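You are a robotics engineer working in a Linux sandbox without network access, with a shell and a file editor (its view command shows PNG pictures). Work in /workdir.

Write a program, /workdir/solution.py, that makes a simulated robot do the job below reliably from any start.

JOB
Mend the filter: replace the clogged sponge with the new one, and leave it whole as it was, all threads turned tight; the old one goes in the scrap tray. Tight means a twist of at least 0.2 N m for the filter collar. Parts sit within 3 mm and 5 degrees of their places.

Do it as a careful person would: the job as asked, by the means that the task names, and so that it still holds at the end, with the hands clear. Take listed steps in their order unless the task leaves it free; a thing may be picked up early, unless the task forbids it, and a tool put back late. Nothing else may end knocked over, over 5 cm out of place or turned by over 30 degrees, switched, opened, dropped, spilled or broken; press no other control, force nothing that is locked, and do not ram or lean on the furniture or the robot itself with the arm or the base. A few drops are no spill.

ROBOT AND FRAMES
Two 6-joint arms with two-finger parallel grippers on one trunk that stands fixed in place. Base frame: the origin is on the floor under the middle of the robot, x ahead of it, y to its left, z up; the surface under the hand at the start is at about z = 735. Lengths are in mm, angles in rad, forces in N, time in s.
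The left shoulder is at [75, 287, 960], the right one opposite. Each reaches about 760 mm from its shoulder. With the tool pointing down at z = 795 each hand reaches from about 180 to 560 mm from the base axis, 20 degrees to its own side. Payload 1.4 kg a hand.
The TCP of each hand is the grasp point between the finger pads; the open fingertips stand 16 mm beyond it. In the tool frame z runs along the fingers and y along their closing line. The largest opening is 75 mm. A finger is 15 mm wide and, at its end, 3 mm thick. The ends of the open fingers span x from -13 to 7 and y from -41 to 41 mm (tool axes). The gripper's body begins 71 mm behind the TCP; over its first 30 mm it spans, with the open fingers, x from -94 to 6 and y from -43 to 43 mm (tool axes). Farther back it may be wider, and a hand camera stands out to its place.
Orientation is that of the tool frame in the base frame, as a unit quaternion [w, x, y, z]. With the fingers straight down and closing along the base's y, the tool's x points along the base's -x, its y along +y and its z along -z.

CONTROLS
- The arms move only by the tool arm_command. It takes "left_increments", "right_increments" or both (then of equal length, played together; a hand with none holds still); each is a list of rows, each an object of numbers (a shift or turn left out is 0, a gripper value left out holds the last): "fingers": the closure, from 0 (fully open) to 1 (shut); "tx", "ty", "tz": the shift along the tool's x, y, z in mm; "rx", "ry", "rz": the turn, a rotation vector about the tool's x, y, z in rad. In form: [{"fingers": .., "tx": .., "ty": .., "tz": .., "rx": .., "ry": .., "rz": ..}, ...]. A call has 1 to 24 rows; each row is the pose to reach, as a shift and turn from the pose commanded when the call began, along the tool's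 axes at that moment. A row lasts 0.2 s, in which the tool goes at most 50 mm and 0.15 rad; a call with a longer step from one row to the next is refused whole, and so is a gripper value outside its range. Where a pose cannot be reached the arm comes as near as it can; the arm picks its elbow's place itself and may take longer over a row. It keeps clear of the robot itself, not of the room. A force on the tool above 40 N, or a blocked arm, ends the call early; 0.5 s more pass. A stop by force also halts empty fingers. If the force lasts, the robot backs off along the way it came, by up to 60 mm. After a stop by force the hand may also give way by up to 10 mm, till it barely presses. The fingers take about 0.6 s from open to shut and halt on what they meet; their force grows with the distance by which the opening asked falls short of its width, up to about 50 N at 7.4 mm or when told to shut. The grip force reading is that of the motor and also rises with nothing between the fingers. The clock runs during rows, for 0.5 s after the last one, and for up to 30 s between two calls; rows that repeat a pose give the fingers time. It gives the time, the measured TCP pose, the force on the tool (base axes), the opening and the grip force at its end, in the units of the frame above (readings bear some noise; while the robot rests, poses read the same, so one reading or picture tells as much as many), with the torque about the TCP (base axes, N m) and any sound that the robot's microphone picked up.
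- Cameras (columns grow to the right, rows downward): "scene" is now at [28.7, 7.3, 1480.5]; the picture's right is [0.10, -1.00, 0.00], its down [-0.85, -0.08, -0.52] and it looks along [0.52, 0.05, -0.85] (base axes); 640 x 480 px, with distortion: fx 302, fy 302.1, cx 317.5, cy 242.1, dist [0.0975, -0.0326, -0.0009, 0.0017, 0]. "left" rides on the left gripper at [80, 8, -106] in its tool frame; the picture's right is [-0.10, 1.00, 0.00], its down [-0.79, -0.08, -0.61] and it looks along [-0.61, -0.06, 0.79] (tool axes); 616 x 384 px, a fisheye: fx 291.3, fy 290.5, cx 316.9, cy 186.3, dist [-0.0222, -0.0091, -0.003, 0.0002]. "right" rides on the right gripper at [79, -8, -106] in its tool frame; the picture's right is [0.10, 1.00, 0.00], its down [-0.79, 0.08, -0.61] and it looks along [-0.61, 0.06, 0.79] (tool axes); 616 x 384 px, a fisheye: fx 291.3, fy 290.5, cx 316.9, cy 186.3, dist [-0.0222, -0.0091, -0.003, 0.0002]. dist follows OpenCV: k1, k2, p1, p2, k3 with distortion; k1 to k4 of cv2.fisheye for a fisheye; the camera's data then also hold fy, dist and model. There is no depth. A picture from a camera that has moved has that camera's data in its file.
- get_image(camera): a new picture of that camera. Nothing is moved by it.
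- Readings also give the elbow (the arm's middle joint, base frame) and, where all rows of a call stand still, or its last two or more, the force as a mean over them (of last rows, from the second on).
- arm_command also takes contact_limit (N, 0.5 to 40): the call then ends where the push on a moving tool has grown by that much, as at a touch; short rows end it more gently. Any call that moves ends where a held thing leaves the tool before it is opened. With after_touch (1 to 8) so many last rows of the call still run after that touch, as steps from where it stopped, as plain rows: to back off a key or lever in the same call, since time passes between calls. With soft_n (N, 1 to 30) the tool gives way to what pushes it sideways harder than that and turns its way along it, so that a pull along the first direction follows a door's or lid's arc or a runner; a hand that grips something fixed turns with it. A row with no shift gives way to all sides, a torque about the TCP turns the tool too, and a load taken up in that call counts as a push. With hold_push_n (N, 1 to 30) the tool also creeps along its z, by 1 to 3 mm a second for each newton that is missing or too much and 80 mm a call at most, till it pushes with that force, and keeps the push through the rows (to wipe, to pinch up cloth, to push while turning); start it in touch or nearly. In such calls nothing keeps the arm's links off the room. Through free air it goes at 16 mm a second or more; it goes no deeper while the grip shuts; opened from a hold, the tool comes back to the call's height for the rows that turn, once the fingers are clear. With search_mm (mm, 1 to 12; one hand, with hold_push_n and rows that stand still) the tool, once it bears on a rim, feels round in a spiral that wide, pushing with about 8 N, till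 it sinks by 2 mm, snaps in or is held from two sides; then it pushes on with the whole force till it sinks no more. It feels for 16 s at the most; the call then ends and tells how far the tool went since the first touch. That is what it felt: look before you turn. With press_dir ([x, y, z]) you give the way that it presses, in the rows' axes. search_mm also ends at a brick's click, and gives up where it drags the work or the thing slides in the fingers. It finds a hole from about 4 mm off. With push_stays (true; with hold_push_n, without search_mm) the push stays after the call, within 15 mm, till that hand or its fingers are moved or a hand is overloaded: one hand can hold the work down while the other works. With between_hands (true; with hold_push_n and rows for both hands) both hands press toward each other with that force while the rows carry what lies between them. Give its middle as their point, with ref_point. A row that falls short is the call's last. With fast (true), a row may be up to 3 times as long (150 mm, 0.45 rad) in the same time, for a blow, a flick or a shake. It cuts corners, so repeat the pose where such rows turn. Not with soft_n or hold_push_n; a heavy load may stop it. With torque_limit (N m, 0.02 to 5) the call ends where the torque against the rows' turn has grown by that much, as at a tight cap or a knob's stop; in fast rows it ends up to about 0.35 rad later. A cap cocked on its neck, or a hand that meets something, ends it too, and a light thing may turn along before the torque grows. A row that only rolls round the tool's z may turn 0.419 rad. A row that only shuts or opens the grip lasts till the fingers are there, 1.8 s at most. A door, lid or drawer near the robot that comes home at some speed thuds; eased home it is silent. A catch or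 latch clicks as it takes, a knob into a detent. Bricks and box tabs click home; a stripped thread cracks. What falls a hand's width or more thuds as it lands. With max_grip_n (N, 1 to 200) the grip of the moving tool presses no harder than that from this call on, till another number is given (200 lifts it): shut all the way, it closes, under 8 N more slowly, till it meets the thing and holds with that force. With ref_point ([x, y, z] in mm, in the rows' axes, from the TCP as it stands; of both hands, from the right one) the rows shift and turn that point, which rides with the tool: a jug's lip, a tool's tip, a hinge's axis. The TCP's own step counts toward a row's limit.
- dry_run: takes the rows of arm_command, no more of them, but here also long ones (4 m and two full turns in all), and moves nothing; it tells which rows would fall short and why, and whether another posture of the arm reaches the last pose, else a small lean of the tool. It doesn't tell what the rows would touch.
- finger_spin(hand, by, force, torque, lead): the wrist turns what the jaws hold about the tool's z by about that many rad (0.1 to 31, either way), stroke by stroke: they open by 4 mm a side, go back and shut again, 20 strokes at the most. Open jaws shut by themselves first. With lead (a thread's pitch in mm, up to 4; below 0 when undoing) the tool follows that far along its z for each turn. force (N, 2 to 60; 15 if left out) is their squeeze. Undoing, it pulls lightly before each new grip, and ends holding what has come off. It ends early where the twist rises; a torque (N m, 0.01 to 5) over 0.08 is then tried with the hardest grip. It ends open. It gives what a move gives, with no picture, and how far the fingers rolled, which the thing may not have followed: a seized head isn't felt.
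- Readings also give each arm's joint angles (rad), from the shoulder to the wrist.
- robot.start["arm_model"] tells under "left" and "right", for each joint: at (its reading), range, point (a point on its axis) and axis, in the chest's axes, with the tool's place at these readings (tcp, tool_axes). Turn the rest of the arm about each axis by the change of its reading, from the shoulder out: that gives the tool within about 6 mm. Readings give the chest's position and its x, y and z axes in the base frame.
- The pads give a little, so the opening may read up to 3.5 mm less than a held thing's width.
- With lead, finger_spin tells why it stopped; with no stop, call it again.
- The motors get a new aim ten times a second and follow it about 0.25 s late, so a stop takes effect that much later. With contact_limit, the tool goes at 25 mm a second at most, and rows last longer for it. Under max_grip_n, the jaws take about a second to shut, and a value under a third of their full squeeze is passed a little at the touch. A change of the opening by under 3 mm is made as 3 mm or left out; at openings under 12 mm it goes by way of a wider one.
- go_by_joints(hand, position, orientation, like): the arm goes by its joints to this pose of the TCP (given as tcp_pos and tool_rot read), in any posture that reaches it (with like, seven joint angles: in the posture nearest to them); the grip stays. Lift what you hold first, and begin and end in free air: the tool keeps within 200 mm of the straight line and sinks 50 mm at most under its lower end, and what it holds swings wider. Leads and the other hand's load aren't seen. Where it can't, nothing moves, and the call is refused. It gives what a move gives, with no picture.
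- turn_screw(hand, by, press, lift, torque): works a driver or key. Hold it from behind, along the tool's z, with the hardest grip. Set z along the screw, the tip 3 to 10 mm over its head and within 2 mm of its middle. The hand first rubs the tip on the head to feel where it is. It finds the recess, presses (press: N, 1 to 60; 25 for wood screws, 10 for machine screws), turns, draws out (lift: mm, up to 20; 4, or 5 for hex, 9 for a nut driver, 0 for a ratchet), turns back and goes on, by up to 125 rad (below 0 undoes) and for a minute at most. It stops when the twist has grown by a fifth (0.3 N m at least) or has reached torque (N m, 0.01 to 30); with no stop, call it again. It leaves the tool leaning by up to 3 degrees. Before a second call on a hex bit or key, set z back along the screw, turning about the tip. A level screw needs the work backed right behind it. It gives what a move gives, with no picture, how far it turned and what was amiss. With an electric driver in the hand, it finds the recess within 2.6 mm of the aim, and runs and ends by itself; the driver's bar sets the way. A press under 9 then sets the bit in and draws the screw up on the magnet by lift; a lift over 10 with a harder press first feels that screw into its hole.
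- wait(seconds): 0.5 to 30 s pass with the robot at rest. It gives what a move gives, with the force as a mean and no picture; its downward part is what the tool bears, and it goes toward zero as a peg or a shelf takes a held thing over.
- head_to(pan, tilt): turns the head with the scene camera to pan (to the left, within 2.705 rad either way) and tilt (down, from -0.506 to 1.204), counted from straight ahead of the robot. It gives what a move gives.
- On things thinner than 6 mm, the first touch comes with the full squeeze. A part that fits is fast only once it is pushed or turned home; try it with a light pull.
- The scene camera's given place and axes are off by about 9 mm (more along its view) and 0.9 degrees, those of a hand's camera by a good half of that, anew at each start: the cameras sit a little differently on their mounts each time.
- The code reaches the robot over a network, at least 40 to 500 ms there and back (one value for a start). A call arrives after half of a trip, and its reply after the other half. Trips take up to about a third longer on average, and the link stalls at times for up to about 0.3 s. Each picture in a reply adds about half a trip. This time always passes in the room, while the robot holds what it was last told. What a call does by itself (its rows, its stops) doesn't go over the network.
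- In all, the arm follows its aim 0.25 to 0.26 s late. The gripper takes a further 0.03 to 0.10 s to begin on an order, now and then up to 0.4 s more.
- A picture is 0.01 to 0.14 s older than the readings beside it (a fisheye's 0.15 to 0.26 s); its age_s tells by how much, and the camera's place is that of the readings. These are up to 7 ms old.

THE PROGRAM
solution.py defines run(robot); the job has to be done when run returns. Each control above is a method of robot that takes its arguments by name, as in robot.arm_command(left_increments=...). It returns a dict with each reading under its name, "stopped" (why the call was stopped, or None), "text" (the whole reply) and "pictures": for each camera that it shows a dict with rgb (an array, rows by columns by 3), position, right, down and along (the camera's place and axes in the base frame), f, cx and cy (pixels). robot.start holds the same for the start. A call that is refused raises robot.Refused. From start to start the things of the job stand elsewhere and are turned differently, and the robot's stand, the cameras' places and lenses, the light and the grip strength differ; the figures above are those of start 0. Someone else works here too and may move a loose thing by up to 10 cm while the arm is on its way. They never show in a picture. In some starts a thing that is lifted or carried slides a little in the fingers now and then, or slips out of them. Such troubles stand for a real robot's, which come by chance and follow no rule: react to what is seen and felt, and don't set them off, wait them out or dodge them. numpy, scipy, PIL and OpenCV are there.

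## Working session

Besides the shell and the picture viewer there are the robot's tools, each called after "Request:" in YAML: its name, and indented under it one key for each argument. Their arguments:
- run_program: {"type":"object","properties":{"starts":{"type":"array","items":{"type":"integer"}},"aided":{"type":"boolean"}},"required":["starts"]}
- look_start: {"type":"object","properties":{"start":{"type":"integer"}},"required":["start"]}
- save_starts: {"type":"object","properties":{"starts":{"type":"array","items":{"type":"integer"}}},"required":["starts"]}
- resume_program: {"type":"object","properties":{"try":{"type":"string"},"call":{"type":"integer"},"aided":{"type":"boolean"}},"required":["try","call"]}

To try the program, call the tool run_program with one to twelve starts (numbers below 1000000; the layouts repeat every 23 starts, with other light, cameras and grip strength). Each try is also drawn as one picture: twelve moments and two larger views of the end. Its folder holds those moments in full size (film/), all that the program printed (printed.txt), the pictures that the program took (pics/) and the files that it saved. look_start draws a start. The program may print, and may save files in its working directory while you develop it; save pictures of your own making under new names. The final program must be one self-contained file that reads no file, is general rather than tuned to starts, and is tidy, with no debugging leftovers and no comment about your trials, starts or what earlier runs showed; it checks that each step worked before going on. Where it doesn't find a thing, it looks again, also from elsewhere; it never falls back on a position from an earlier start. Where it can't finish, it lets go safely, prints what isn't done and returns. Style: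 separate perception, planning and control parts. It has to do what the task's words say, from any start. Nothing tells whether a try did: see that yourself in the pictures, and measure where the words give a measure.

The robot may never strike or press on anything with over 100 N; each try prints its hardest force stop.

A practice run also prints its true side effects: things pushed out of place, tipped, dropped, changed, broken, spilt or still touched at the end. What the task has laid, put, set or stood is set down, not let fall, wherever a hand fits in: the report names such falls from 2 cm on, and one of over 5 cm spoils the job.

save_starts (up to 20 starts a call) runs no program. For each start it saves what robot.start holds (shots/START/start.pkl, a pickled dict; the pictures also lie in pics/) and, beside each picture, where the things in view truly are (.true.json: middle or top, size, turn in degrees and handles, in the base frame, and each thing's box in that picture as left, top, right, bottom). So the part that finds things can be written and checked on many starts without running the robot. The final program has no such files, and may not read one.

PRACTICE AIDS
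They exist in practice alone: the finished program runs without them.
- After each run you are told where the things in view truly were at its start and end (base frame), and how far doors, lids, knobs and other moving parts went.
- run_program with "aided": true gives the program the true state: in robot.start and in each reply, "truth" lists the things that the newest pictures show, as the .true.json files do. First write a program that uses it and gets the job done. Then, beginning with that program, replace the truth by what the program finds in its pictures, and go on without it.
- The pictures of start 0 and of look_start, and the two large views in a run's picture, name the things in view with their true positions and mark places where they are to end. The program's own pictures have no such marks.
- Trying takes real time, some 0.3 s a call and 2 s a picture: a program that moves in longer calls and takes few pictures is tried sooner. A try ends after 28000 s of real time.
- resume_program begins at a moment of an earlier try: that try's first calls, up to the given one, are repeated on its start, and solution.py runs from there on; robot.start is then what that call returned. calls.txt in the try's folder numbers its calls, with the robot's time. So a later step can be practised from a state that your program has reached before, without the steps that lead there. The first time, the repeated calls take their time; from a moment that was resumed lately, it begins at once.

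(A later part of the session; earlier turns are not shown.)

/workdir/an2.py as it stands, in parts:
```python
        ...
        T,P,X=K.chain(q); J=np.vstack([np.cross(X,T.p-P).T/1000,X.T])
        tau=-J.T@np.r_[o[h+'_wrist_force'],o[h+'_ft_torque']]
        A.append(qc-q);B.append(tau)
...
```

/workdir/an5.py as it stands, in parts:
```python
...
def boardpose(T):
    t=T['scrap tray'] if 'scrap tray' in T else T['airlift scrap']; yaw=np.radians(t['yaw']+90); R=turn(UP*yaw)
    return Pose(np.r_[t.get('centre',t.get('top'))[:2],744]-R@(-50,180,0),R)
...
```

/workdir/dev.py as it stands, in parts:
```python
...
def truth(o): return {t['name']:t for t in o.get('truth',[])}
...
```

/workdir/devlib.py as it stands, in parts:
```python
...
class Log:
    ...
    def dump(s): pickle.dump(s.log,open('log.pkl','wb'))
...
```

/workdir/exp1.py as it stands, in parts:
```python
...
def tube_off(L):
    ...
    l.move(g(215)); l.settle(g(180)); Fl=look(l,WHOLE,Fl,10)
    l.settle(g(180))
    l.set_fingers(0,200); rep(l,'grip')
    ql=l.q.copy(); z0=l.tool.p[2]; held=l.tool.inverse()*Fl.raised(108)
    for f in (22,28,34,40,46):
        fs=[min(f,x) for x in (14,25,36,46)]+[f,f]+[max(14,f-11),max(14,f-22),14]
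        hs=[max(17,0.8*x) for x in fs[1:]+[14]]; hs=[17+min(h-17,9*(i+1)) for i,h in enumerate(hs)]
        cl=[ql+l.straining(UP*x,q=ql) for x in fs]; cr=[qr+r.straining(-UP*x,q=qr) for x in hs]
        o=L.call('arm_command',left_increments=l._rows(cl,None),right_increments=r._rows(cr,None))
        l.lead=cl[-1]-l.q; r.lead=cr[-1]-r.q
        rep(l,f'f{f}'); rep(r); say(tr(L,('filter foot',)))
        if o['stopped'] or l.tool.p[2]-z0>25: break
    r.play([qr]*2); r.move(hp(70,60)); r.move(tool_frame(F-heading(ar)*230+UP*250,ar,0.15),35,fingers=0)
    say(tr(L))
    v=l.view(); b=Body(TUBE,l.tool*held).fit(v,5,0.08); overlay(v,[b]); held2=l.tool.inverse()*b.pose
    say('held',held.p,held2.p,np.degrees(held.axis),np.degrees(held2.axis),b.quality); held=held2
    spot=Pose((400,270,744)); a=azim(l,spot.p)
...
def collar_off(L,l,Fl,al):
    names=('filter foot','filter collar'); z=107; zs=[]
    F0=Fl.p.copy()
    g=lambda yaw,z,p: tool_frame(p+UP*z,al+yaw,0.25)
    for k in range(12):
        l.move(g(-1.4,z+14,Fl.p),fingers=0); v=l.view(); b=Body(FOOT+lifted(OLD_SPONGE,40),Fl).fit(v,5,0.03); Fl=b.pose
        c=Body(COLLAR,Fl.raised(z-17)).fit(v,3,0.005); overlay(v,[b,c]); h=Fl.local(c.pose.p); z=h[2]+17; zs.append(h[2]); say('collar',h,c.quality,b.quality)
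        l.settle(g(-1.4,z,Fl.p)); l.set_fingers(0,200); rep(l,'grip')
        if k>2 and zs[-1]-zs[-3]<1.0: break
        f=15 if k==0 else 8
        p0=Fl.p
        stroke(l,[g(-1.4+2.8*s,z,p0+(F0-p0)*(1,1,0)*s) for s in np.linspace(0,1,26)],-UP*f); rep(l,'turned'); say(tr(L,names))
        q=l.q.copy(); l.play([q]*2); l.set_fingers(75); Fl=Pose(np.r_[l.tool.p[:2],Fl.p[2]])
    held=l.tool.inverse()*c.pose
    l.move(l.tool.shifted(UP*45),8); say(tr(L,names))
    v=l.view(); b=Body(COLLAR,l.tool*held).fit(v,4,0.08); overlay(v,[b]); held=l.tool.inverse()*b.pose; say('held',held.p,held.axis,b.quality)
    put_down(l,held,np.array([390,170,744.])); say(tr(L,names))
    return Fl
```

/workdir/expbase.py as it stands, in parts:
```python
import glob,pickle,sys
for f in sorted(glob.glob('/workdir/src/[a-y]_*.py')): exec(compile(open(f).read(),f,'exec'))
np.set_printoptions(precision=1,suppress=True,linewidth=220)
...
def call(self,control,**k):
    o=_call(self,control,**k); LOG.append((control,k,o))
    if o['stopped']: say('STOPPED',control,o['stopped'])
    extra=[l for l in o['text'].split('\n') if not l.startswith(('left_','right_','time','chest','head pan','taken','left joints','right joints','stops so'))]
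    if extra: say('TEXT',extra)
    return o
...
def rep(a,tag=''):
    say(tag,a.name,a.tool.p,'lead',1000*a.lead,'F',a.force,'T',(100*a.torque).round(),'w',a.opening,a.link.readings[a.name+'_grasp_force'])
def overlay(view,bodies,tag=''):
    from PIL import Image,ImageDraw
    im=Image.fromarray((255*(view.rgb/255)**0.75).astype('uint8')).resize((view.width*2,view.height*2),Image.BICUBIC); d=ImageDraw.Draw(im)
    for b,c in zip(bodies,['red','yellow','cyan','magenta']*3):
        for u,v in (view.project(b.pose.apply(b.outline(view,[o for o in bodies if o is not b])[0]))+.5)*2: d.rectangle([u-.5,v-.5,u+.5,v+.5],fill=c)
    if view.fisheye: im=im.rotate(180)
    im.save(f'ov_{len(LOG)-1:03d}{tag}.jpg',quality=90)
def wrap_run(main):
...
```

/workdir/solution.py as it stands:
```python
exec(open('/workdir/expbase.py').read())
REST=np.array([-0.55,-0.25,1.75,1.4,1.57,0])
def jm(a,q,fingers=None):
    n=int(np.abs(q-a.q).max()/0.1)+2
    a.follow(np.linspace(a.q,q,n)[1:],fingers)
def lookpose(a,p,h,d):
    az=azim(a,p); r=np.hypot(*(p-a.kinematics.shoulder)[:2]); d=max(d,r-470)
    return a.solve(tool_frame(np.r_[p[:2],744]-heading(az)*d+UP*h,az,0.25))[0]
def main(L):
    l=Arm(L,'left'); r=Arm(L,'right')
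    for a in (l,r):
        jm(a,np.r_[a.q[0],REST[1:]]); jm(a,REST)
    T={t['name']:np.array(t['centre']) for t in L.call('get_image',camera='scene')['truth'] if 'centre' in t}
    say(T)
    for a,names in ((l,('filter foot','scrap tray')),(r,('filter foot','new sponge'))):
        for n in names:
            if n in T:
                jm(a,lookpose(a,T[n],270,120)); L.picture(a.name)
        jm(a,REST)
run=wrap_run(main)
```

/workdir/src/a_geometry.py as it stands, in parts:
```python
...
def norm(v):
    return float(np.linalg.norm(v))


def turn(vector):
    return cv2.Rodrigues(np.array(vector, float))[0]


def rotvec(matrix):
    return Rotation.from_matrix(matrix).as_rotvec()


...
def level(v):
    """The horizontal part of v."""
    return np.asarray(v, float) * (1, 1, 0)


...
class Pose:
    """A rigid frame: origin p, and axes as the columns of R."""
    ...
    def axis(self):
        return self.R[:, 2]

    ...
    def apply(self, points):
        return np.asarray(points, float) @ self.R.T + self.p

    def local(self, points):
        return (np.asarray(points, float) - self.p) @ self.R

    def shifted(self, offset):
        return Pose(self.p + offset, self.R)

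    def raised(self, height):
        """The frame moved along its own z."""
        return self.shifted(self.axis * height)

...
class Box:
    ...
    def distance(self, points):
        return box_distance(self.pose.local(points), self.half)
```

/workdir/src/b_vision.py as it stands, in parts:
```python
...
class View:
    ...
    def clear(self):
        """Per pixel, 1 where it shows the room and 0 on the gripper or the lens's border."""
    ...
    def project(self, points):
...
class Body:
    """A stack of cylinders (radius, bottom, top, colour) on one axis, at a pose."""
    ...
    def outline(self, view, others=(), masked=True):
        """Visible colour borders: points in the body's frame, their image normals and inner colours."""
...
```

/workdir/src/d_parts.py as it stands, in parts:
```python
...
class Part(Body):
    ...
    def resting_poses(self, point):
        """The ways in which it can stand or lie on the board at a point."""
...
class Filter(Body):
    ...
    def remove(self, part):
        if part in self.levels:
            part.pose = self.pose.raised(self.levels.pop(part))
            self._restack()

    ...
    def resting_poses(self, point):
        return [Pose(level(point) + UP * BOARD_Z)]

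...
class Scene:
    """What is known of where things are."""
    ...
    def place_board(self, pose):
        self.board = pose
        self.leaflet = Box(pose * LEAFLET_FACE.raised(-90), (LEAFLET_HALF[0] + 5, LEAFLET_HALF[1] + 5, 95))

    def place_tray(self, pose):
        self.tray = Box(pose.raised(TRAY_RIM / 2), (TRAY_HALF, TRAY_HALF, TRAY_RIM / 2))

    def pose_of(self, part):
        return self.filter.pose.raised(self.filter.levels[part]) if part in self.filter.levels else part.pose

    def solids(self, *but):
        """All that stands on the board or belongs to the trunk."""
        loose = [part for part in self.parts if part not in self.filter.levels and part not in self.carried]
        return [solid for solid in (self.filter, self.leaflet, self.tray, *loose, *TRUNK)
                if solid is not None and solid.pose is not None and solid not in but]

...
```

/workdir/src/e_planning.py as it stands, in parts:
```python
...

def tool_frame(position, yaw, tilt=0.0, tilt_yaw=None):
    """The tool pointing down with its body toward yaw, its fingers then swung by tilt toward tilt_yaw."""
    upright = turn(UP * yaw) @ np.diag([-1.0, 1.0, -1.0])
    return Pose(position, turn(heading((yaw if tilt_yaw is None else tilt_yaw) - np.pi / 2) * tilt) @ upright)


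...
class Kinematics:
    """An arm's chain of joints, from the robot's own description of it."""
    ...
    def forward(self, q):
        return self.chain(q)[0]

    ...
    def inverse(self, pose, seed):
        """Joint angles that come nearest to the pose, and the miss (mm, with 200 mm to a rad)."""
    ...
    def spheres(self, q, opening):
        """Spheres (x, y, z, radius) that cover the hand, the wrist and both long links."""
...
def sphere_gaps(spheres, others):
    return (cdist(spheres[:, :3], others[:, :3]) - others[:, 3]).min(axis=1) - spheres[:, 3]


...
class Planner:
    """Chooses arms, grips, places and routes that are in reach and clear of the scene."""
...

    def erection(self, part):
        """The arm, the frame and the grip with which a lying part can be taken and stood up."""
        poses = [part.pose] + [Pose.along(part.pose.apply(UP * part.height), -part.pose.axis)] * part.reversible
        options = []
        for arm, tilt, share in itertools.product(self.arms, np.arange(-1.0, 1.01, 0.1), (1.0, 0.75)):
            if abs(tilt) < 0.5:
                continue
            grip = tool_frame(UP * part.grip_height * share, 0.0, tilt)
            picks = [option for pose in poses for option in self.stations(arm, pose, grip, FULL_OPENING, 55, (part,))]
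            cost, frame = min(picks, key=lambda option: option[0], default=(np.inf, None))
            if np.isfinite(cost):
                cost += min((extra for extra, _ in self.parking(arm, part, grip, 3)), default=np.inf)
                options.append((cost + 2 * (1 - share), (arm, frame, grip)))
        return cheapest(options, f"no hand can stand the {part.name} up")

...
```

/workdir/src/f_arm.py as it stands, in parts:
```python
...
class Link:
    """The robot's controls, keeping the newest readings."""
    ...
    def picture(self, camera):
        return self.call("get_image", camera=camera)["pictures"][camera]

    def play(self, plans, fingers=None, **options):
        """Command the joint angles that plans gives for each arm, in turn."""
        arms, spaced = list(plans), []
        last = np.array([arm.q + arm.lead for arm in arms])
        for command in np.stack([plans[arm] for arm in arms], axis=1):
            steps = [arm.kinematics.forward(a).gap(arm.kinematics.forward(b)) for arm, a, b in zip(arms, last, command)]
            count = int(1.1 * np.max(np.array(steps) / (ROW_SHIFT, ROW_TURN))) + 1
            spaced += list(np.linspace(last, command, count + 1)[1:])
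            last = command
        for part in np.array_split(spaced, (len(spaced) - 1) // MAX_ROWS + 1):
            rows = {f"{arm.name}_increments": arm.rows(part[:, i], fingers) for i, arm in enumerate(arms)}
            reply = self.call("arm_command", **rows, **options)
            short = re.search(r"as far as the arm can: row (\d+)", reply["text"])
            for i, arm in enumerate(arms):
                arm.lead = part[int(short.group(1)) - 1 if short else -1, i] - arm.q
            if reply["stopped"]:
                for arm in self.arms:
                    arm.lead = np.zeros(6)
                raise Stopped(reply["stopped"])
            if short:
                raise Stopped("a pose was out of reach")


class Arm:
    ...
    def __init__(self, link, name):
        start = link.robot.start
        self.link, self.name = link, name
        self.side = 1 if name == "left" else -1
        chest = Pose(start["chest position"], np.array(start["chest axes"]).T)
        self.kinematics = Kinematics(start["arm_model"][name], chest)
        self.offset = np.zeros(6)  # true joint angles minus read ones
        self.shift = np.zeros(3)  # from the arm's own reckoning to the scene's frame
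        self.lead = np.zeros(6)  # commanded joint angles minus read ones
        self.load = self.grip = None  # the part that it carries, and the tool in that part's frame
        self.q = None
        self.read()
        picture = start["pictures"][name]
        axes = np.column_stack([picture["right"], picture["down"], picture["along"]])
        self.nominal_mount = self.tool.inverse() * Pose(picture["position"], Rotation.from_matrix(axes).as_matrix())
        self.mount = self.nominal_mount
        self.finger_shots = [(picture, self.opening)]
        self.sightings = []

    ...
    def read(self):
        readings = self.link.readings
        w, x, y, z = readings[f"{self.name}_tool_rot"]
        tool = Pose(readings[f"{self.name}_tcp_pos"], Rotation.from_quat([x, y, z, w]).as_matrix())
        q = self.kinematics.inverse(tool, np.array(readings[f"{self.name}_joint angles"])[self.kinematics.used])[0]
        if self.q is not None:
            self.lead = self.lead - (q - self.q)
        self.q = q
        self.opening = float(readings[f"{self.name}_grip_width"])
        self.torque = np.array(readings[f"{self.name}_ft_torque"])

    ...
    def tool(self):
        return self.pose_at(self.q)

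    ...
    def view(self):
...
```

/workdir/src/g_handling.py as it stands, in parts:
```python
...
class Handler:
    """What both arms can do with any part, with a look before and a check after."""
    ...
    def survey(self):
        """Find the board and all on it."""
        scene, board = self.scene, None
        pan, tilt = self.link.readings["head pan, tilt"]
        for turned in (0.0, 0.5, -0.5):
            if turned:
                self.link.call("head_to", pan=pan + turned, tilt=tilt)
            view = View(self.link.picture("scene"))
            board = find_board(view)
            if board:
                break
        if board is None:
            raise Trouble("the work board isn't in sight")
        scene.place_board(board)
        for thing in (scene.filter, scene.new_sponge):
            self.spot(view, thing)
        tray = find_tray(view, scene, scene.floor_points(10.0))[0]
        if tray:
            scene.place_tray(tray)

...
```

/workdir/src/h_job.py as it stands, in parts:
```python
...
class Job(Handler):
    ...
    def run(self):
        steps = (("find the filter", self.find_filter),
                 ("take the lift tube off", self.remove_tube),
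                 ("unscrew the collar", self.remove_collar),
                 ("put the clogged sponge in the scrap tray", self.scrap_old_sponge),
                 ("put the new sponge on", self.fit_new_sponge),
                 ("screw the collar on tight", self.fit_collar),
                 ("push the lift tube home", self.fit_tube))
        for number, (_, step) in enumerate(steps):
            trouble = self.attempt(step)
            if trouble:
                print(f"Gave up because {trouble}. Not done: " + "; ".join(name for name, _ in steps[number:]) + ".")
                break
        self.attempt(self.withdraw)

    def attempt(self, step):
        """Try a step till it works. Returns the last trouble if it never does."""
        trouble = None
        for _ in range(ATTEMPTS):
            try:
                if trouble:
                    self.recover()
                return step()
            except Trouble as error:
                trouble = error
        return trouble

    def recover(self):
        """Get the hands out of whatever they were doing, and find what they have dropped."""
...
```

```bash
        for peak in (24, 30, 36, 42, 48):
            pulls = np.minimum([14, 25, 36, 48, 48, 48, 36, 25, 14], peak)
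            pushes = np.maximum(0.8 * np.r_[pulls[1:], 14], HOLD_PUSH)
            self.link.play({puller: [gripping + puller.straining(UP * pull, gripping) for pull in pulls],
                            holder: [pressing + holder.straining(-UP * push, pressing) for push in pushes]})
            if "pop" in self.link.sounds or puller.tool.p[2] - start > 20:
                break
        else:
            raise Trouble("the lift tube doesn't come off")
        puller.relax()
        self.hold(puller, tube, frame.shifted(puller.tool.p - (frame * grip).p))
        puller.grip = frame.inverse() * puller.pose_at(gripping)
        self.hold(puller, tube, puller.load_pose)
        holder.play([pressing] * 2)
        holder.move(holder.tool.shifted(UP * 35 + 0.6 * level(holder.tool.p - scene.filter.pose.p)), 12.0)
        if puller.load_pose.p[2] < scene.filter.pose.p[2] + POST_TOP + 15:
            puller.move(puller.tool.shifted(UP * 30), 10.0)
        self.check_load(puller)

    def press_foot(self, arm, hold):
        """Press the foot's disc down with the shut fingertips. Returns the joint angles at the touch."""
        foot = self.scene.filter
        away = unit(level(hold.apply((0, 0, TIP_REACH))))

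        def over(out, up):
            return hold.shifted(foot.pose.p + away * out + UP * up)

        for out, up, reach in ((60, 100, 30.0), (20, 50, 20.0)):
            was = foot.pose
            self.travel_to(arm, over(out, up), 0.0)
            self.resight(arm, foot, reach)
            if foot.pose.gap(was)[0] > 20:
                raise Trouble("the filter was moved")
        arm.settle(over(2, 20), 1.5)
        self.sight(arm, foot)
        arm.move(over(0, -2), 4.0)
        touch = arm.q
        arm.play([touch + arm.straining(-UP * push, touch) for push in HOLD_PUSH * np.array([0.3, 0.6, 0.9, 1, 1])])
        tip = foot.pose.local(arm.tool.apply((0, 0, TIP_REACH)))
        if abs(tip[2] - FOOT[0][2]) > 6.5 or abs(norm(tip[:2]) - HOLD_RADIUS) > 10:
            raise Trouble("the fingertips missed the foot")
        return touch

    def collar_frame(self, yaw):
        return Pose.upright(self.scene.pose_of(self.scene.collar).p, yaw)

    def measure_collar(self, arm):
        """Look at the filter and note the collar's height on it."""
        scene = self.scene
        view = self.resight(arm, scene.filter, 15.0, touched=True)
        height = find_level(view, scene, scene.collar, scene.collar.seat - 3, POST_TOP + 2)
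        if height is None:
            raise Trouble("the collar doesn't show on the post")
        scene.filter.add(scene.collar, height)
        return height

    def sweep(self, arm, grip, start, end, pace, place=None):
        """Joint angles that swing the hand about the collar's axis, which glides to a place meanwhile."""
        here = (arm.tool * grip.inverse()).p
        shares = np.linspace(0, 1, int(abs(end - start) / pace) + 2)
        way = 0 * here if place is None else place - here
        return arm.trace(Pose.upright(here + share * way, start + share * (end - start)) * grip for share in shares)

    def grip_collar(self, arm, grip, yaw):
        arm.settle(self.collar_frame(yaw) * grip, 1.8)
        self.clasp(arm, self.scene.collar)

    def stroke(self, arm, grip, start, end, push):
        """Turn the gripped collar, pressing so that the foot keeps its hold on the board."""
        here = (arm.tool * grip.inverse()).p
        back = level(self.home - here)
        arm.bear(self.sweep(arm, grip, start, end, 0.11, here + back * min(1.0, 8 / (norm(back) + 1e-9))), -UP * push)
        arm.relax()

    def swing_back(self, arm, grip, start, end):
        """Let the collar go and swing round it for the next stroke. Returns the collar's height."""
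        scene = self.scene
        arm.set_fingers(STROKE_OPENING)
        self.unload(arm)
        here = (arm.tool * grip.inverse()).p
        scene.filter.pose = Pose(level(here) + UP * scene.filter.pose.p[2])
        arm.move(arm.tool.shifted(UP * 14))
        arm.follow(self.sweep(arm, grip, start, end, 0.125)[1:])
        return self.measure_collar(arm)

    def come_to_collar(self, clockwise):
        """Bring a hand over the collar. Returns the arm, its grip and the yaws at which strokes start and end."""
        scene = self.scene
        arm = self.planner.strokes(self.arms)[0]
        self.inspect(arm, scene.filter)
        _, grip, low, high = self.planner.strokes([arm])
        start, end = (high, low) if clockwise else (low, high)
        self.travel_to(arm, (self.collar_frame(start) * grip).shifted(UP * 45), STROKE_OPENING)
        self.resight(arm, scene.filter, 24.0)
        arm.move((self.collar_frame(start) * grip).shifted(UP * 14), 12.0)
        self.measure_collar(arm)
        self.home = scene.filter.pose.p
        return arm, grip, start, end

    def remove_collar(self):
        collar = self.scene.collar
        if collar in self.scene.filter.levels:
            self.unscrew_collar()
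        if self.carrier(collar):
            self.park(self.carrier(collar))

    def unscrew_collar(self):
        scene, collar = self.scene, self.scene.collar
        arm, grip, start, end = self.come_to_collar(clockwise=False)
        heights = [scene.filter.levels[collar]]
        while len(heights) < 3 or heights[-1] - heights[-3] > 0.9 or heights[-1] < collar.seat + 5:
            if len(heights) > 22:
                raise Trouble("the collar doesn't come loose")
            self.grip_collar(arm, grip, start)
            self.stroke(arm, grip, start, end, 18.0 if heights[-1] < collar.seat + 1.2 else 6.0)
            heights.append(self.swing_back(arm, grip, end, start))
        self.grip_collar(arm, grip, start)
        self.hold(arm, collar, self.collar_frame(start))
        arm.move(arm.tool.shifted(UP * (POST_TOP + 14 - heights[-1])), 5.0)
        self.check_load(arm)

    def scrap_old_sponge(self):
        scene, sponge = self.scene, self.scene.old_sponge
        if scene.tray is None:
            self.inspect_tray(self.arms[0])

        def choose():
            return self.planner.transfer(sponge, scene.tray, (0.25, 0.4, 0.55, 0.7, 0.85, 0.1))

        if sponge in scene.filter.levels:
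            self.inspect_tray(choose()[0])
            arm, grip = choose()
            self.inspect(arm, scene.filter)
            self.take(arm, sponge, grip)
        arm = self.fetch(sponge, choose)
        self.inspect_tray(arm)
        self.set_down(arm, cheapest(self.planner.stations(arm, self.planner.tray_place(arm), arm.grip, FULL_OPENING, 45,
                                                          (scene.tray,)), "the scrap tray is out of reach"), 45.0)
        arm.view()

    # --- putting it together ---

    def thread_on(self, arm, frame, lowest):
        """Lower the carried part over the post, towards a height. Returns the height that it gets to."""
        foot = self.scene.filter

        def at(height, aside=0.0):
            return frame.laid_on(foot.pose.raised(height)).shifted(aside) * arm.grip

        def height():
            return foot.pose.local(arm.load_pose.p)[2]

        self.make_way(arm)
        for _ in range(3):
            was = foot.pose
            self.travel_to(arm, at(POST_TOP + 30))
            self.check_load(arm, self.resight(arm, foot, 24.0))
            if foot.pose.gap(was)[0] < 15:
                break
        for _ in range(3):
            arm.settle(at(POST_TOP + 4), 0.8)
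            self.resight(arm, foot, 6.0, touched=True)
            if norm(level(arm.load_pose.p - foot.pose.p)) < 1.0:
                break
        arm.move(at(lowest), 3.0)
        return height()

    def fit_new_sponge(self):
        scene, sponge = self.scene, self.scene.new_sponge
        arm = self.fetch(sponge, lambda: self.planner.transfer(sponge, scene.filter, (0.25, 0.4, 0.55, 0.7, 0.1)))
        frame = cheapest(self.planner.stations(arm, scene.filter.pose.raised(sponge.seat), arm.grip, FULL_OPENING,
                                               POST_TOP + 20 - sponge.seat, (scene.filter,)), "the filter is out of reach")
        height = self.thread_on(arm, frame, sponge.seat - 5)
        if height > sponge.seat + 4:
            raise Trouble("the new sponge doesn't go down the post")
        arm.relax()
        self.let_go(arm)
        scene.filter.add(sponge, sponge.seat)
        arm.move(arm.tool.shifted(UP * 75), 12.0)
        height = find_level(self.resight(arm, scene.filter, 24.0, touched=True), scene, sponge, sponge.seat - 3, POST_TOP)

    def fit_collar(self):
        scene, collar = self.scene, self.scene.collar
        arm = self.fetch(collar, lambda: self.planner.strokes(self.arms)[:2])
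        _, grip, end, start = self.planner.strokes([arm], [arm.grip])
        height = self.thread_on(arm, Pose.upright(scene.filter.pose.p, start), collar.seat + 2)
        self.home = scene.filter.pose.p
        scene.filter.add(collar, height)
        heights = [height]
        self.stroke(arm, arm.grip, start, end, 6.0)
        heights.append(self.swing_back(arm, arm.grip, end, start))
        grip = self.planner.strokes([arm])[1]
        while heights[-1] > collar.seat + 1.6:
            if len(heights) > 14:
                raise Trouble("the collar doesn't go down")
            self.grip_collar(arm, grip, start)
            self.stroke(arm, grip, start, end, 6.0)
            heights.append(self.swing_back(arm, grip, end, start))
        self.tighten(arm, grip, start, end)

    def tighten(self, arm, grip, start, end):
        for _ in range(2):
            self.grip_collar(arm, grip, start)
            path = self.sweep(arm, grip, start, end, 0.05)
            for first in range(0, len(path) - 1, 5):
                arm.bear(path[first:first + 6], -UP * 16)
            arm.relax()
            self.swing_back(arm, grip, end, start)
        arm.move(arm.tool.shifted(UP * 30), 12.0)

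    def fit_tube(self):
        scene, tube = self.scene, self.scene.tube
        arm = self.fetch(tube, lambda: self.planner.transfer(tube, scene.filter, (0.18, 0.3, 0.45)))
        frame = cheapest(self.planner.stations(arm, scene.filter.pose.raised(tube.seat), arm.grip, 45.0, 45,
                                               (scene.filter,)), "the filter is out of reach")
        height = self.thread_on(arm, frame, tube.seat)
        for push in (8, 14, 20, 26, 32, 38):
            arm.bear([arm.q] * 3, -UP * push)
        arm.relax()
        self.let_go(arm, 50.0)
        scene.filter.add(tube, tube.seat)
        arm.move(arm.tool.shifted(UP * 55), 12.0)
        height = find_level(self.resight(arm, scene.filter, 24.0, touched=True), scene, tube, tube.seat - 3, POST_TOP + 4)


def run(robot):
    Job(Link(robot)).run()
EOF
```

```text
(no output)
```

```bash
cd /workdir && df -h . | tail -1 && du -sh runs && cat > build.py <<'EOF'
import glob,sys
src=''.join(open(f).read() for f in sorted(glob.glob('/workdir/src/[a-y]_*.py')))
mode=sys.argv[1] if len(sys.argv)>1 else 'dev'
if mode!='final':
    src+='\n\n'+open('/workdir/harness.py').read()
    for extra in sys.argv[2:]: src+='\n'+open(extra).read()
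open('/workdir/solution.py','w').write(src)
print(mode,len(src.split('\n')),'lines')
EOF
cat > harness.py <<'EOF'
# ---- dev harness ----
import pickle,sys,time,traceback,os
np.set_printoptions(precision=1,suppress=True,linewidth=220)
DBG=open(os.environ.get('DBGFILE','dbg.txt'),'w'); LOG=[]; DEPTH=[0]; JOB=[None]; OVERLAYS=[True]
def now(): return JOB[0].link.readings['time'] if JOB[0] else 0
def say(*a): print(f'[{len(LOG)-1} {now():.0f}s]'+' '*DEPTH[0],*a,file=DBG,flush=True)
_call=Link.call
def call(self,control,**k):
    o=_call(self,control,**k)
    LOG.append((control,k,{**o,'pictures':{c:{a:b for a,b in p.items() if a!='rgb'} for c,p in o.get('pictures',{}).items()}}))
    extra=[l for l in o['text'].split('\n') if l and not l.startswith(('left_','right_','time','chest','head pan','taken','left joints','right joints','stops so'))]
    if extra: say('TEXT',extra)
    return o
Link.call=call
def tr(names=('filter foot','lift tube','filter collar','clogged sponge','new sponge','scrap tray')):
    return ' '.join(f"{t['name'].split()[t['name'][0] in 'fls']}{[int(x) for x in t['centre']]}y{t['yaw']:.0f}t{t['tilt']}".replace(' ','') for t in JOB[0].link.readings.get('truth',[]) if t['name'] in names)
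TN={'filter':'filter foot','lift tube':'lift tube','collar':'filter collar','clogged sponge':'clogged sponge','new sponge':'new sponge'}
def fmt(x):
    if isinstance(x,Pose): return f'{x.p}/{np.degrees(x.axis[:2])}'
    if isinstance(x,(Arm,Part,Filter)): return x.name
    if isinstance(x,Body): return f'Body({fmt(x.pose)} m{x.match:.2f} q{x.quality:.2f})'
    if isinstance(x,float): return f'{x:.2f}'
    if isinstance(x,(tuple,)): return '('+', '.join(map(fmt,x))+')'
    if isinstance(x,(View,Box,Scene,list)) or callable(x): return type(x).__name__
    return str(x)
def state(a):
    r=a.link.readings
    return f"{a.name} {a.tool.p} lead{(1000*a.lead).round().astype(int)} F{np.array(r[a.name+'_wrist_force'])} T{(100*a.torque).round().astype(int)} w{a.opening} g{r[a.name+'_grasp_force']}"
def traced(cls,name,before=True,after=None):
    f=getattr(cls,name)
    def g(self,*a,**k):
        head=name+'('+', '.join(map(fmt,a))+')'
        if before: say(head); DEPTH[0]+=1
        try: out=f(self,*a,**k)
        except Trouble as e:
            say('TROUBLE in',name,':',e); raise
        finally:
            if before: DEPTH[0]-=1
        if after: say('=',name if before else head,after(self,out,*a,**k))
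        return out
    setattr(cls,name,g)
def overlay(view,bodies,tag=''):
    if not OVERLAYS[0]: return
    from PIL import Image,ImageDraw
    im=Image.fromarray((255*(view.rgb/255)**0.75).astype('uint8')).resize((view.width*2,view.height*2),Image.BICUBIC); d=ImageDraw.Draw(im)
    for b,c in zip(bodies,['red','yellow','cyan','magenta']*3):
        for u,v in (view.project(b.pose.apply(b.outline(view,[o for o in bodies if o is not b])[0]))+.5)*2: d.rectangle([u-.5,v-.5,u+.5,v+.5],fill=c)
    if view.fisheye: im=im.rotate(180)
    os.makedirs('ov',exist_ok=True); im.save(f'ov_{len(LOG)-1:03d}{tag}.jpg',quality=88)
LAST={}
_fit=Body.fit
def fit(self,*a,**k):
    _fit(self,*a,**k); LAST['fit']=self; return self
Body.fit=fit
_fb=find_body
def find_body(view,shape,poses,shifts,others,*a,**k):
    LAST['fit']=None; b=_fb(view,shape,poses,shifts,others,*a,**k); LAST['body']=b or LAST['fit']; LAST['view']=view; return b
_fl=find_level
def find_level(view,scene,part,low,high):
    h=_fl(view,scene,part,low,high); b=LAST['fit']; say('level',part.name,fmt(h),b and f'm{b.match:.2f} q{b.quality:.2f} {scene.filter.pose.local(b.pose.p)}',tr((TN[part.name],)))
    if b: overlay(view,[b],'l')
    return h
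_ft=find_tray
def find_tray(*a):
    t,c=_ft(*a); say('tray',fmt(t),'%.2f'%c,tr(('scrap tray',))); return t,c
def after_sight(self,out,arm,thing,*a,**k):
    b=LAST['body']
    overlay(LAST['view'],[Body(thing.shape,thing.pose)] if out else [b] if b else [],'' if out else 'x')
    return f"{'ok' if out else 'MISSED'} {fmt(b)} -> {thing.pose.p} shift{arm.shift[:2]} off{(1000*arm.offset).round().astype(int)} {tr((TN[thing.name],))}"
_cl=Handler.check_load
def check_load(self,arm,view=None):
    was=arm.grip; view=view or arm.view(); _cl(self,arm,view); b=LAST['fit']
    if b:
        overlay(view,[b],'h'); rel=(arm.tool*was.inverse()).inverse()*b.pose
        say('load',arm.load.name,'w',arm.opening,f'q{b.quality:.2f}',fmt(rel),'ADOPTED' if arm.grip is not was else '',tr((TN[arm.load.name],)))
Handler.check_load=check_load
for n in 'find_filter remove_tube remove_collar scrap_old_sponge fit_new_sponge fit_collar fit_tube withdraw recover retrieve search inspect inspect_tray stand_up take park pull_tube tighten'.split():
    if hasattr(Job,n): traced(Job,n)
traced(Job,'sight',False,after_sight)
traced(Job,'spot',False,lambda s,o,v,t:f'{o} {fmt(LAST.get("body"))} -> {fmt(t.pose)}')
for n in 'press_foot set_down thread_on'.split(): traced(Job,n,True,lambda s,o,a,*r,**k:f'{fmt(o) if isinstance(o,float) else ""} {state(a)} {tr()}')
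traced(Job,'clasp',False,lambda s,o,a,*r,**k:state(a))
traced(Arm,'bear',False,lambda s,o,*r,**k:state(s)+' '+tr(('filter foot','filter collar','lift tube')))
traced(Arm,'settle',False,lambda s,o,p,*r,**k:'err %s %.3f'%(s.tool.p-p.p,s.tool.gap(p)[1]))
for n in ('tug','strokes','transfer','erection'): traced(Planner,n,False,lambda s,o,*r,**k:fmt(o))
_play=Link.play
def play(self,plans,*a,**k):
    _play(self,plans,*a,**k)
    if len(plans)>1:
        for arm in plans: say('two',state(arm))
        say(tr(('filter foot','lift tube')))
Link.play=play
def run(robot):
    LOG.append(('start',{},robot.start))
    try:
        JOB[0]=Job(Link(robot)); JOB[0].run()
        if 'truth' in robot.start: JOB[0].link.picture('scene'); say('END',tr())
    except BaseException:
        say(traceback.format_exc()); raise
    finally: pickle.dump(LOG,open('log.pkl','wb'))
EOF
cat > mock.py <<'EOF'
"""Offline logic test: ideal arms, perception replaced by truth."""
import glob,os,sys,pickle,json,time
s=int(sys.argv[1]); opts=sys.argv[2:]
os.environ['DBGFILE']=f'/workdir/tmp/mock{s}.txt'
for f in sorted(glob.glob('/workdir/src/[a-y]_*.py')): exec(compile(open(f).read(),f,'exec'))
st=pickle.load(open(f'/workdir/shots/{s}/start.pkl','rb')); T={}
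for c in ['scene','left','right']:
    for t in json.load(open(f'/workdir/shots/{s}/pics/000_{c}.true.json'))['things']: T[t['name']]=t
t=T['airlift scrap']; Rb=turn(UP*np.radians(t['yaw']+90)); W=Scene()
W.place_board(Pose(np.r_[t['top'][:2],744]-Rb@(-50,180,0),Rb)); W.place_tray(W.board*Pose((-50,180,0)))
W.filter.pose=Pose(np.r_[T['filter foot']['centre'][:2],744])
W.new_sponge.pose=Pose(np.r_[T['new sponge']['centre'][:2] if 'new sponge' in T else (169,-448),744])
rng=np.random.default_rng(s+len(opts))
def twin(shape):
    if shape[0][3]=='dark': return W.filter
    return next(p for p in W.parts if p.shape[0][3]==shape[0][3])
def truepose(b): return b.pose if b is W.filter else W.pose_of(b)
class View:
    def __init__(self,p,pose=None,gripper=None): self.pose=pose or Pose(p['position']); self.gripper=gripper
def find_board(v): return W.board
def find_tray(v,sc,pts): return W.tray.pose.raised(-11),1.0
def calibrate_mount(n,s): return n,1.0
def seen(shape):
    b=Body(shape,truepose(twin(shape))); b.quality=b.match=0.8; b.seen_height=10; return b
def find_body(v,shape,poses,shifts,others,*a,**k):
    b=seen(shape); return b if norm(b.middle-poses[0].apply(UP*b.height/2))<np.abs(shifts).max()*1.3+8 else None
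def find_anywhere(v,sc,thing): return None if twin(thing.shape) in W.filter.levels else seen(thing.shape)
def find_level(v,sc,part,lo,hi):
    h=W.filter.levels.get(twin(part.shape)); return h if h is not None and lo-2<h<hi+2 else None
def _mfit(self,*a,**k):
    b=seen(self.shape); self.pose,self.quality=b.pose,0.8; return self
Body.fit=_mfit
DEAD_BAND=DEAD_BAND*0.05
PLAN=[0]; _st=Arm.straining
PUSH={}
def straining(self,f,q):
    if not PLAN[0]: PUSH[self.name]=f[2]
    return _st(self,f,q)*(1 if PLAN[0] else 0)
Arm.straining=straining
_tug=Planner.tug
def tug(self,*a):
    PLAN[0]=1
    try: return _tug(self,*a)
    finally: PLAN[0]=0
Planner.tug=tug
class Robot:
    class Refused(Exception): pass
    def __init__(self):
        self.start=st; chest=Pose(st["chest position"], np.array(st["chest axes"]).T); self.t=0; self.worst=(99,None); self.drops=[o[5:] for o in opts if o.startswith('drop:')]
        self.K={h:Kinematics(st['arm_model'][h],chest) for h in ('left','right')}; self.q={h:K.home.copy() for h,K in self.K.items()}
        self.w={h:75.0 for h in self.K}; self.held={h:None for h in self.K}; self.minq3=9
    def reply(self,text='',stopped=None):
        o={'time':self.t,'text':text,'stopped':stopped,'pictures':{}}
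        for h,K in self.K.items():
            t=K.forward(self.q[h]); x,y,z,w=Rotation.from_matrix(t.R).as_quat(); q=np.zeros(7); q[K.used]=self.q[h]
            o.update({h+'_tcp_pos':t.p,h+'_tool_rot':[w,x,y,z],h+'_joint angles':q,h+'_grip_width':self.w[h],h+'_wrist_force':[0,0,0],h+'_ft_torque':[0,0,0],h+'_grasp_force':0})
        return o
    def get_image(self,camera): self.t+=0.3; return {**self.reply(),'pictures':{camera:st['pictures'][camera]}}
    def wait(self,seconds): self.t+=seconds; return self.reply()
    def head_to(self,**k): return self.reply()
    def arm_command(self,**k):
        text=''; stopped=None; both='left_increments' in k and 'right_increments' in k
        for h,K in self.K.items():
            rows=k.get(h+'_increments')
            if not rows: continue
            assert len(rows)<=24
            o=K.forward(self.q[h]); last=o; o2='left' if h=='right' else 'right'
            for i,r in enumerate(rows):
                p=o*Pose([r['tx'],r['ty'],r['tz']],turn([r['rx'],r['ry'],r['rz']])); d,a=last.gap(p); assert d<=50 and a<=0.15,(d,a)
                held=self.held[h]
                if held and held[0] not in W.filter.levels:
                    pp=p*held[1]; part=held[0]; on=norm(level(pp.p-W.filter.pose.p))<5
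                    floor=744+((99 if part is W.collar else 120 if part is W.tube else 40) if on else 4 if W.tray.distance(pp.p[None]*(1,1,0)+UP*750)[0]<0 else 0)
                    if pp.axis[2]>0.9 and pp.p[2]<floor:
                        p=p.shifted(UP*(floor-pp.p[2]))
                        if on and part is not W.new_sponge and part is not W.old_sponge: W.filter.add(part,floor-744)
                q,miss=K.inverse(p,self.q[h]); q=np.clip(q,*K.limits.T); miss=K.forward(q).gap(p)[0]
                self.q[h]=q; self.minq3=min(self.minq3,q[2])
                if held:
                    part=held[0]
                    if part is W.collar and part in W.filter.levels:
                        lv=W.filter.levels[part]; dy=rotvec(p.R@last.R.T)[2]
                        if lv>=99 and (p*held[1]).p[2]>744+103: W.filter.remove(part)
                        else: W.filter.add(part,float(np.clip(lv+dy*3/6.283,90,99)))
                        if lv<=90 and dy<-0.01 and 'torque_limit' in k: stopped='the torque passed its limit'; break
                    elif part in W.filter.levels and part is not W.tube and (p*held[1]).p[2]>744+45: W.filter.remove(part)
                    if part not in W.filter.levels: part.pose=p*held[1]
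                    if part not in W.filter.levels and self.drops and self.drops[0] in part.name and norm(level(part.pose.p-W.filter.pose.p))>100 and part.pose.p[2]>790:
                        self.drops.pop(0); part.pose=part.resting_poses(part.pose.p)[rng.integers(1,9)]; self.held[h]=None; self.w[h]=0.; stopped='the held thing left the tool'; break
                last=p
                sp=K.spheres(q,self.w[h]); near=[b for b in [W.filter]+list(W.parts) if truepose(b) is not None and b.shape and Body(b.shape,truepose(b)).distance(p.p[None])[0]<14]
                for name,g in [(getattr(b,'name',type(b).__name__+str(b.half) if isinstance(b,Box) else ''),(b.distance(sp[:,:3])-sp[:,3]).min()) for b in W.solids(*near,*([held[0]] if held else []))]+[('arm',sphere_gaps(sp,self.K[o2].spheres(self.q[o2],self.w[o2])).min())]:
                    if g<self.worst[0] and self.t>1: self.worst=(round(g),name,h,len(LOG))
                if miss>2: text+=f'approached as far as the arm can: row {i+1} (miss {miss:.0f} q {q})'; break
            self.t+=0.2*len(rows)/(2 if both else 1)+0.7
            f=rows[-1].get('fingers'); t=K.forward(self.q[h])
            if f is not None and not stopped:
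                w=75*(1-f)
                if w<1:
                    for b in W.parts[::-1]:
                        pp=W.pose_of(b); l=pp.local(t.p)
                        if norm(l[:2])<9 and 0<l[2]<b.height+9 and self.w[h]>b.grip_width: w=b.grip_width; self.held[h]=(b,t.inverse()*pp); break
                    if self.held[h]: w=self.held[h][0].grip_width
                elif self.held[h] and w>self.w[h]:
                    b=self.held[h][0]; self.held[h]=None
                    if b not in W.filter.levels:
                        if norm(level(b.pose.p-W.filter.pose.p))<5: W.filter.add(b,b.seat)
                        else: b.pose=Pose(level(b.pose.p)+UP*744)
                self.w[h]=w
            if self.held[h] and self.held[h][0] is W.tube and W.tube in W.filter.levels and (both or PUSH.get(h,0)<-19):
                self.q[h]=K.inverse(t.shifted(UP*(45 if both else 108-W.filter.levels[W.tube])),self.q[h])[0]; text+='heard: pop' if both else 'heard: click'
                if both: W.filter.remove(W.tube); W.tube.pose=K.forward(self.q[h])*self.held[h][1]
                else: W.filter.add(W.tube,108.)
        PUSH.clear()
        return self.reply(text,stopped)
exec(open('/workdir/harness.py').read()); OVERLAYS[0]=False
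os.chdir('/workdir/tmp'); t0=time.time(); R=Robot(); run(R)
txt=open(os.environ['DBGFILE']).read()
print(s,'sim %.0fs cpu %.0fs'%(R.t,time.time()-t0),'calls',len(LOG),'troubles',txt.count('recover()'),'worst',R.worst,'q3 %.2f'%R.minq3,{p.name:h for p,h in W.filter.levels.items()},'tray',W.tray.pose.local(W.old_sponge.pose.p)[:2] if W.old_sponge.pose else None)
EOF
./py mock.py 0; cut -c1-200 tmp/mock0.txt | head -150
```

```text
/dev/vda        252G  2.2G   80G   3% /
615M	runs
Gave up because the fingers missed the collar. Not done: unscrew the collar; put the clogged sponge in the scrap tray; put the new sponge on; screw the collar on tight; push the lift tube home.
0 sim 205s cpu 14s calls 104 troubles 7 worst (-5, 'filter', 'left', 50) q3 0.03 {'clogged sponge': 40.0, 'collar': 90.0} tray None
[0 0s] find_filter()
[5 13s]  = spot(View, filter) True None -> [433.  51. 744.]/[0. 0.]
[5 13s]  = spot(View, new sponge) True None -> [ 517. -157.  744.]/[0. 0.]
[5 13s]  tray [553. 227. 744.]/[0. 0.] 1.00 
[5 13s] remove_tube()
[5 13s]  pull_tube()
[5 13s]   = tug((left, right), list) (right, [-34.1 -39.1  24.3]/[ 4.9 29.5], [433.  51. 852.]/[0. 0.], [ 0.  0. 72.]/[16.9  0. ])
[5 13s]   inspect(left, filter)
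[7 17s]    = sight(left, filter, 135.00) ok Body([433.  51. 744.]/[0. 0.] m0.80 q0.80) -> [433.  51. 744.] shift[-0.  0.] off[0 0 0 0 0 0] 
[7 17s]   inspect(right, filter)
[10 26s]    = sight(right, filter, 135.00) ok Body([433.  51. 744.]/[0. 0.] m0.80 q0.80) -> [433.  51. 744.] shift[0. 0.] off[0 0 0 0 0 0] 
[10 26s]   = tug(list, list) (right, [-34.1 -39.1  24.3]/[ 4.9 29.5], [433.  51. 852.]/[0. 0.], [ 0.  0. 72.]/[16.9  0. ])
[10 26s]   press_foot(right, [-34.1 -39.1  24.3]/[ 4.9 29.5])
[12 29s]    = sight(right, filter, 30.00, False, View) ok Body([433.  51. 744.]/[0. 0.] m0.80 q0.80) -> [433.  51. 744.] shift[ 0. -0.] off[0 0 0 0 0 0] 
[14 31s]    = sight(right, filter, 20.00, False, View) ok Body([433.  51. 744.]/[0. 0.] m0.80 q0.80) -> [433.  51. 744.] shift[-0. -0.] off[0 0 0 0 0 0] 
[15 34s]    = settle([397.4  10.5 788.3]/[ 4.9 29.5], 1.50) err [-0.1 -0.7 -0.4] 0.002
[16 34s]    = sight(right, filter) ok Body([433.  51. 744.]/[0. 0.] m0.80 q0.80) -> [433.  51. 744.] shift[ 0. -0.] off[0 0 0 0 0 0] 
[18 38s]   = press_foot  right [399.1  12.1 766.8] lead[0 0 0 0 0 0] F[0 0 0] T[0 0 0] w0.0 g0 
[20 43s]   = sight(left, filter, 24.00, False, View) ok Body([433.  51. 744.]/[0. 0.] m0.80 q0.80) -> [433.  51. 744.] shift[-0.  0.] off[0 0 0 0 0 0] 
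[22 47s]   = settle([433.  51. 924.]/[14.1 -9.4], 1.50) err [ 0.1 -0.  -0.2] 0.001
[23 47s]   = sight(left, filter, 6.00) ok Body([433.  51. 744.]/[0. 0.] m0.80 q0.80) -> [433.  51. 744.] shift[-0.  0.] off[0 0 0 0 0 0] 
[24 48s]   = clasp(left, lift tube) left [433.1  51.  923.8] lead[0 0 0 0 0 0] F[0 0 0] T[0 0 0] w20.0 g0
[25 51s]   TEXT ['heard: pop']
[25 51s]   two left [433.1  51.  969. ] lead[   0   -9  194 -184    0    0] F[0 0 0] T[0 0 0] w20.0 g0
[25 51s]   two right [399.1  12.1 766.8] lead[0 0 0 0 0 0] F[0 0 0] T[0 0 0] w0.0 g0
[25 51s]   
[29 56s]   load lift tube w 20.0 q0.80 [ 0.  -0.1  0. ]/[0.  0.1]  
[29 56s]  park(left)
[30 60s]   set_down(left, [383. 207. 744.]/[0. 0.])
[31 64s]    TEXT ['approached as far as the arm can: row 1 (miss 37 q [0.6 0.8 0.3 1.5 1.6 0. ])']
[31 64s]    TROUBLE in set_down : a pose was out of reach
[31 64s]   TROUBLE in park : a pose was out of reach
[31 64s]  TROUBLE in remove_tube : a pose was out of reach
[31 64s] recover()
[32 65s]  TEXT ['approached as far as the arm can: row 1 (miss 18 q [ 0.6  0.8  0.4  1.4  1.6 -0. ])']
[32 65s]  TROUBLE in recover : a pose was out of reach
[32 65s] recover()
[33 67s] remove_tube()
[33 67s]  park(left)
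[33 67s]   set_down(left, [383. 207. 744.]/[0. 0.])
[34 71s]    TEXT ['approached as far as the arm can: row 4 (miss 27 q [0.5 0.9 0.  1.5 1.6 0. ])']
[34 71s]    TROUBLE in set_down : a pose was out of reach
[34 71s]   TROUBLE in park : a pose was out of reach
[34 71s]  TROUBLE in remove_tube : a pose was out of reach
[34 71s] recover()
[35 72s] remove_tube()
[35 72s]  park(left)
[35 72s]   set_down(left, [383. 207. 744.]/[0. 0.])
[37 77s]    load lift tube w 20.0 q0.80 [ 0.  -0.1  0. ]/[0.  0.1]  
[42 87s]   = set_down  left [450.7 159.9 878.2] lead[ -9 -15  50  36  16 -19] F[0 0 0] T[0 0 0] w50.0 g0 
[43 88s]   = sight(left, lift tube, 24.00, True, View) ok Body([438.5 167.8 744. ]/[0. 0.] m0.80 q0.80) -> [438.5 167.8 744. ] shift[-0.  0.] off[0 0 0 0 0 0] 
[43 88s] remove_collar()
[43 88s]  = strokes((left, right)) (left, [ 0.  0. 19.]/[14.2  0. ], -2.34, 1.16)
[43 88s]  inspect(left, filter)
[45 91s]   = sight(left, filter, 135.00) ok Body([433.  51. 744.]/[0. 0.] m0.80 q0.80) -> [433.  51. 744.] shift[-0.  0.] off[0 0 0 0 0 0] 
[45 91s]  = strokes(list) (left, [ 0.  0. 19.]/[14.2  0. ], -2.34, 1.16)
[47 96s]  = sight(left, filter, 24.00, False, View) ok Body([433.  51. 744.]/[0. 0.] m0.80 q0.80) -> [433.  51. 744.] shift[-0.  0.] off[0 0 0 0 0 0] 
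[49 98s]  = sight(left, filter, 15.00, True, View) ok Body([433.  51. 744.]/[0. 0.] m0.80 q0.80) -> [433.  51. 744.] shift[-0.  0.] off[0 0 0 0 0 0] 
[49 98s]  level collar 90.00 None 
[52 105s]  = settle([433.  51. 853.]/[ -9.8 -10.2], 1.80) err [ 21.1 -14.6  17.3] 0.073
[53 106s]  TROUBLE in clasp : the fingers missed the collar
[53 106s]  TROUBLE in remove_collar : the fingers missed the collar
[53 106s] recover()
[55 109s] remove_collar()
[55 109s]  = strokes((left, right)) (left, [ 0.  0. 19.]/[14.2  0. ], -2.34, 1.16)
[55 109s]  inspect(left, filter)
[57 114s]   = sight(left, filter, 135.00) ok Body([433.  51. 744.]/[0. 0.] m0.80 q0.80) -> [433.  51. 744.] shift[-0.  0.] off[0 0 0 0 0 0] 
[57 114s]  = strokes(list) (left, [ 0.  0. 19.]/[14.2  0. ], -2.34, 1.16)
[59 118s]  = sight(left, filter, 24.00, False, View) ok Body([433.  51. 744.]/[0. 0.] m0.80 q0.80) -> [433.  51. 744.] shift[-0.  0.] off[0 0 0 0 0 0] 
[61 121s]  = sight(left, filter, 15.00, True, View) ok Body([433.  51. 744.]/[0. 0.] m0.80 q0.80) -> [433.  51. 744.] shift[-0.  0.] off[0 0 0 0 0 0] 
[61 121s]  level collar 90.00 None 
[64 128s]  = settle([433.  51. 853.]/[ -9.8 -10.2], 1.80) err [ 21.1 -14.6  17.3] 0.073
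[65 129s]  TROUBLE in clasp : the fingers missed the collar
[65 129s]  TROUBLE in remove_collar : the fingers missed the collar
[65 129s] recover()
[67 132s] remove_collar()
[67 132s]  = strokes((left, right)) (left, [ 0.  0. 19.]/[14.2  0. ], -2.34, 1.16)
[67 132s]  inspect(left, filter)
[69 136s]   = sight(left, filter, 135.00) ok Body([433.  51. 744.]/[0. 0.] m0.80 q0.80) -> [433.  51. 744.] shift[-0.  0.] off[0 0 0 0 0 0] 
[69 136s]  = strokes(list) (left, [ 0.  0. 19.]/[14.2  0. ], -2.34, 1.16)
[71 141s]  = sight(left, filter, 24.00, False, View) ok Body([433.  51. 744.]/[0. 0.] m0.80 q0.80) -> [433.  51. 744.] shift[-0.  0.] off[0 0 0 0 0 0] 
[73 144s]  = sight(left, filter, 15.00, True, View) ok Body([433.  51. 744.]/[0. 0.] m0.80 q0.80) -> [433.  51. 744.] shift[-0.  0.] off[0 0 0 0 0 0] 
[73 144s]  level collar 90.00 None 
[76 151s]  = settle([433.  51. 853.]/[ -9.8 -10.2], 1.80) err [ 21.1 -14.6  17.3] 0.073
[77 152s]  TROUBLE in clasp : the fingers missed the collar
[77 152s]  TROUBLE in remove_collar : the fingers missed the collar
[77 152s] recover()
[79 154s] remove_collar()
[79 154s]  = strokes((left, right)) (left, [ 0.  0. 19.]/[14.2  0. ], -2.34, 1.16)
[79 154s]  inspect(left, filter)
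[81 159s]   = sight(left, filter, 135.00) ok Body([433.  51. 744.]/[0. 0.] m0.80 q0.80) -> [433.  51. 744.] shift[-0.  0.] off[0 0 0 0 0 0] 
[81 159s]  = strokes(list) (left, [ 0.  0. 19.]/[14.2  0. ], -2.34, 1.16)
[83 164s]  = sight(left, filter, 24.00, False, View) ok Body([433.  51. 744.]/[0. 0.] m0.80 q0.80) -> [433.  51. 744.] shift[0. 0.] off[0 0 0 0 0 0] 
[85 167s]  = sight(left, filter, 15.00, True, View) ok Body([433.  51. 744.]/[0. 0.] m0.80 q0.80) -> [433.  51. 744.] shift[0. 0.] off[0 0 0 0 0 0] 
[85 167s]  level collar 90.00 None 
[88 174s]  = settle([433.  51. 853.]/[ -9.8 -10.2], 1.80) err [ 21.1 -14.6  17.3] 0.073
[89 175s]  TROUBLE in clasp : the fingers missed the collar
[89 175s]  TROUBLE in remove_collar : the fingers missed the collar
[89 175s] recover()
[91 177s] remove_collar()
[91 177s]  = strokes((left, right)) (left, [ 0.  0. 19.]/[14.2  0. ], -2.34, 1.16)
[91 177s]  inspect(left, filter)
[93 182s]   = sight(left, filter, 135.00) ok Body([433.  51. 744.]/[0. 0.] m0.80 q0.80) -> [433.  51. 744.] shift[0. 0.] off[0 0 0 0 0 0] 
[93 182s]  = strokes(list) (left, [ 0.  0. 19.]/[14.2  0. ], -2.34, 1.16)
[95 187s]  = sight(left, filter, 24.00, False, View) ok Body([433.  51. 744.]/[0. 0.] m0.80 q0.80) -> [433.  51. 744.] shift[ 0. -0.] off[0 0 0 0 0 0] 
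[97 189s]  = sight(left, filter, 15.00, True, View) ok Body([433.  51. 744.]/[0. 0.] m0.80 q0.80) -> [433.  51. 744.] shift[ 0. -0.] off[0 0 0 0 0 0] 
[97 189s]  level collar 90.00 None 
[100 196s]  = settle([433.  51. 853.]/[ -9.8 -10.2], 1.80) err [ 21.1 -14.6  17.3] 0.073
[101 197s]  TROUBLE in clasp : the fingers missed the collar
[101 197s]  TROUBLE in remove_collar : the fingers missed the collar
[101 197s] withdraw()
```

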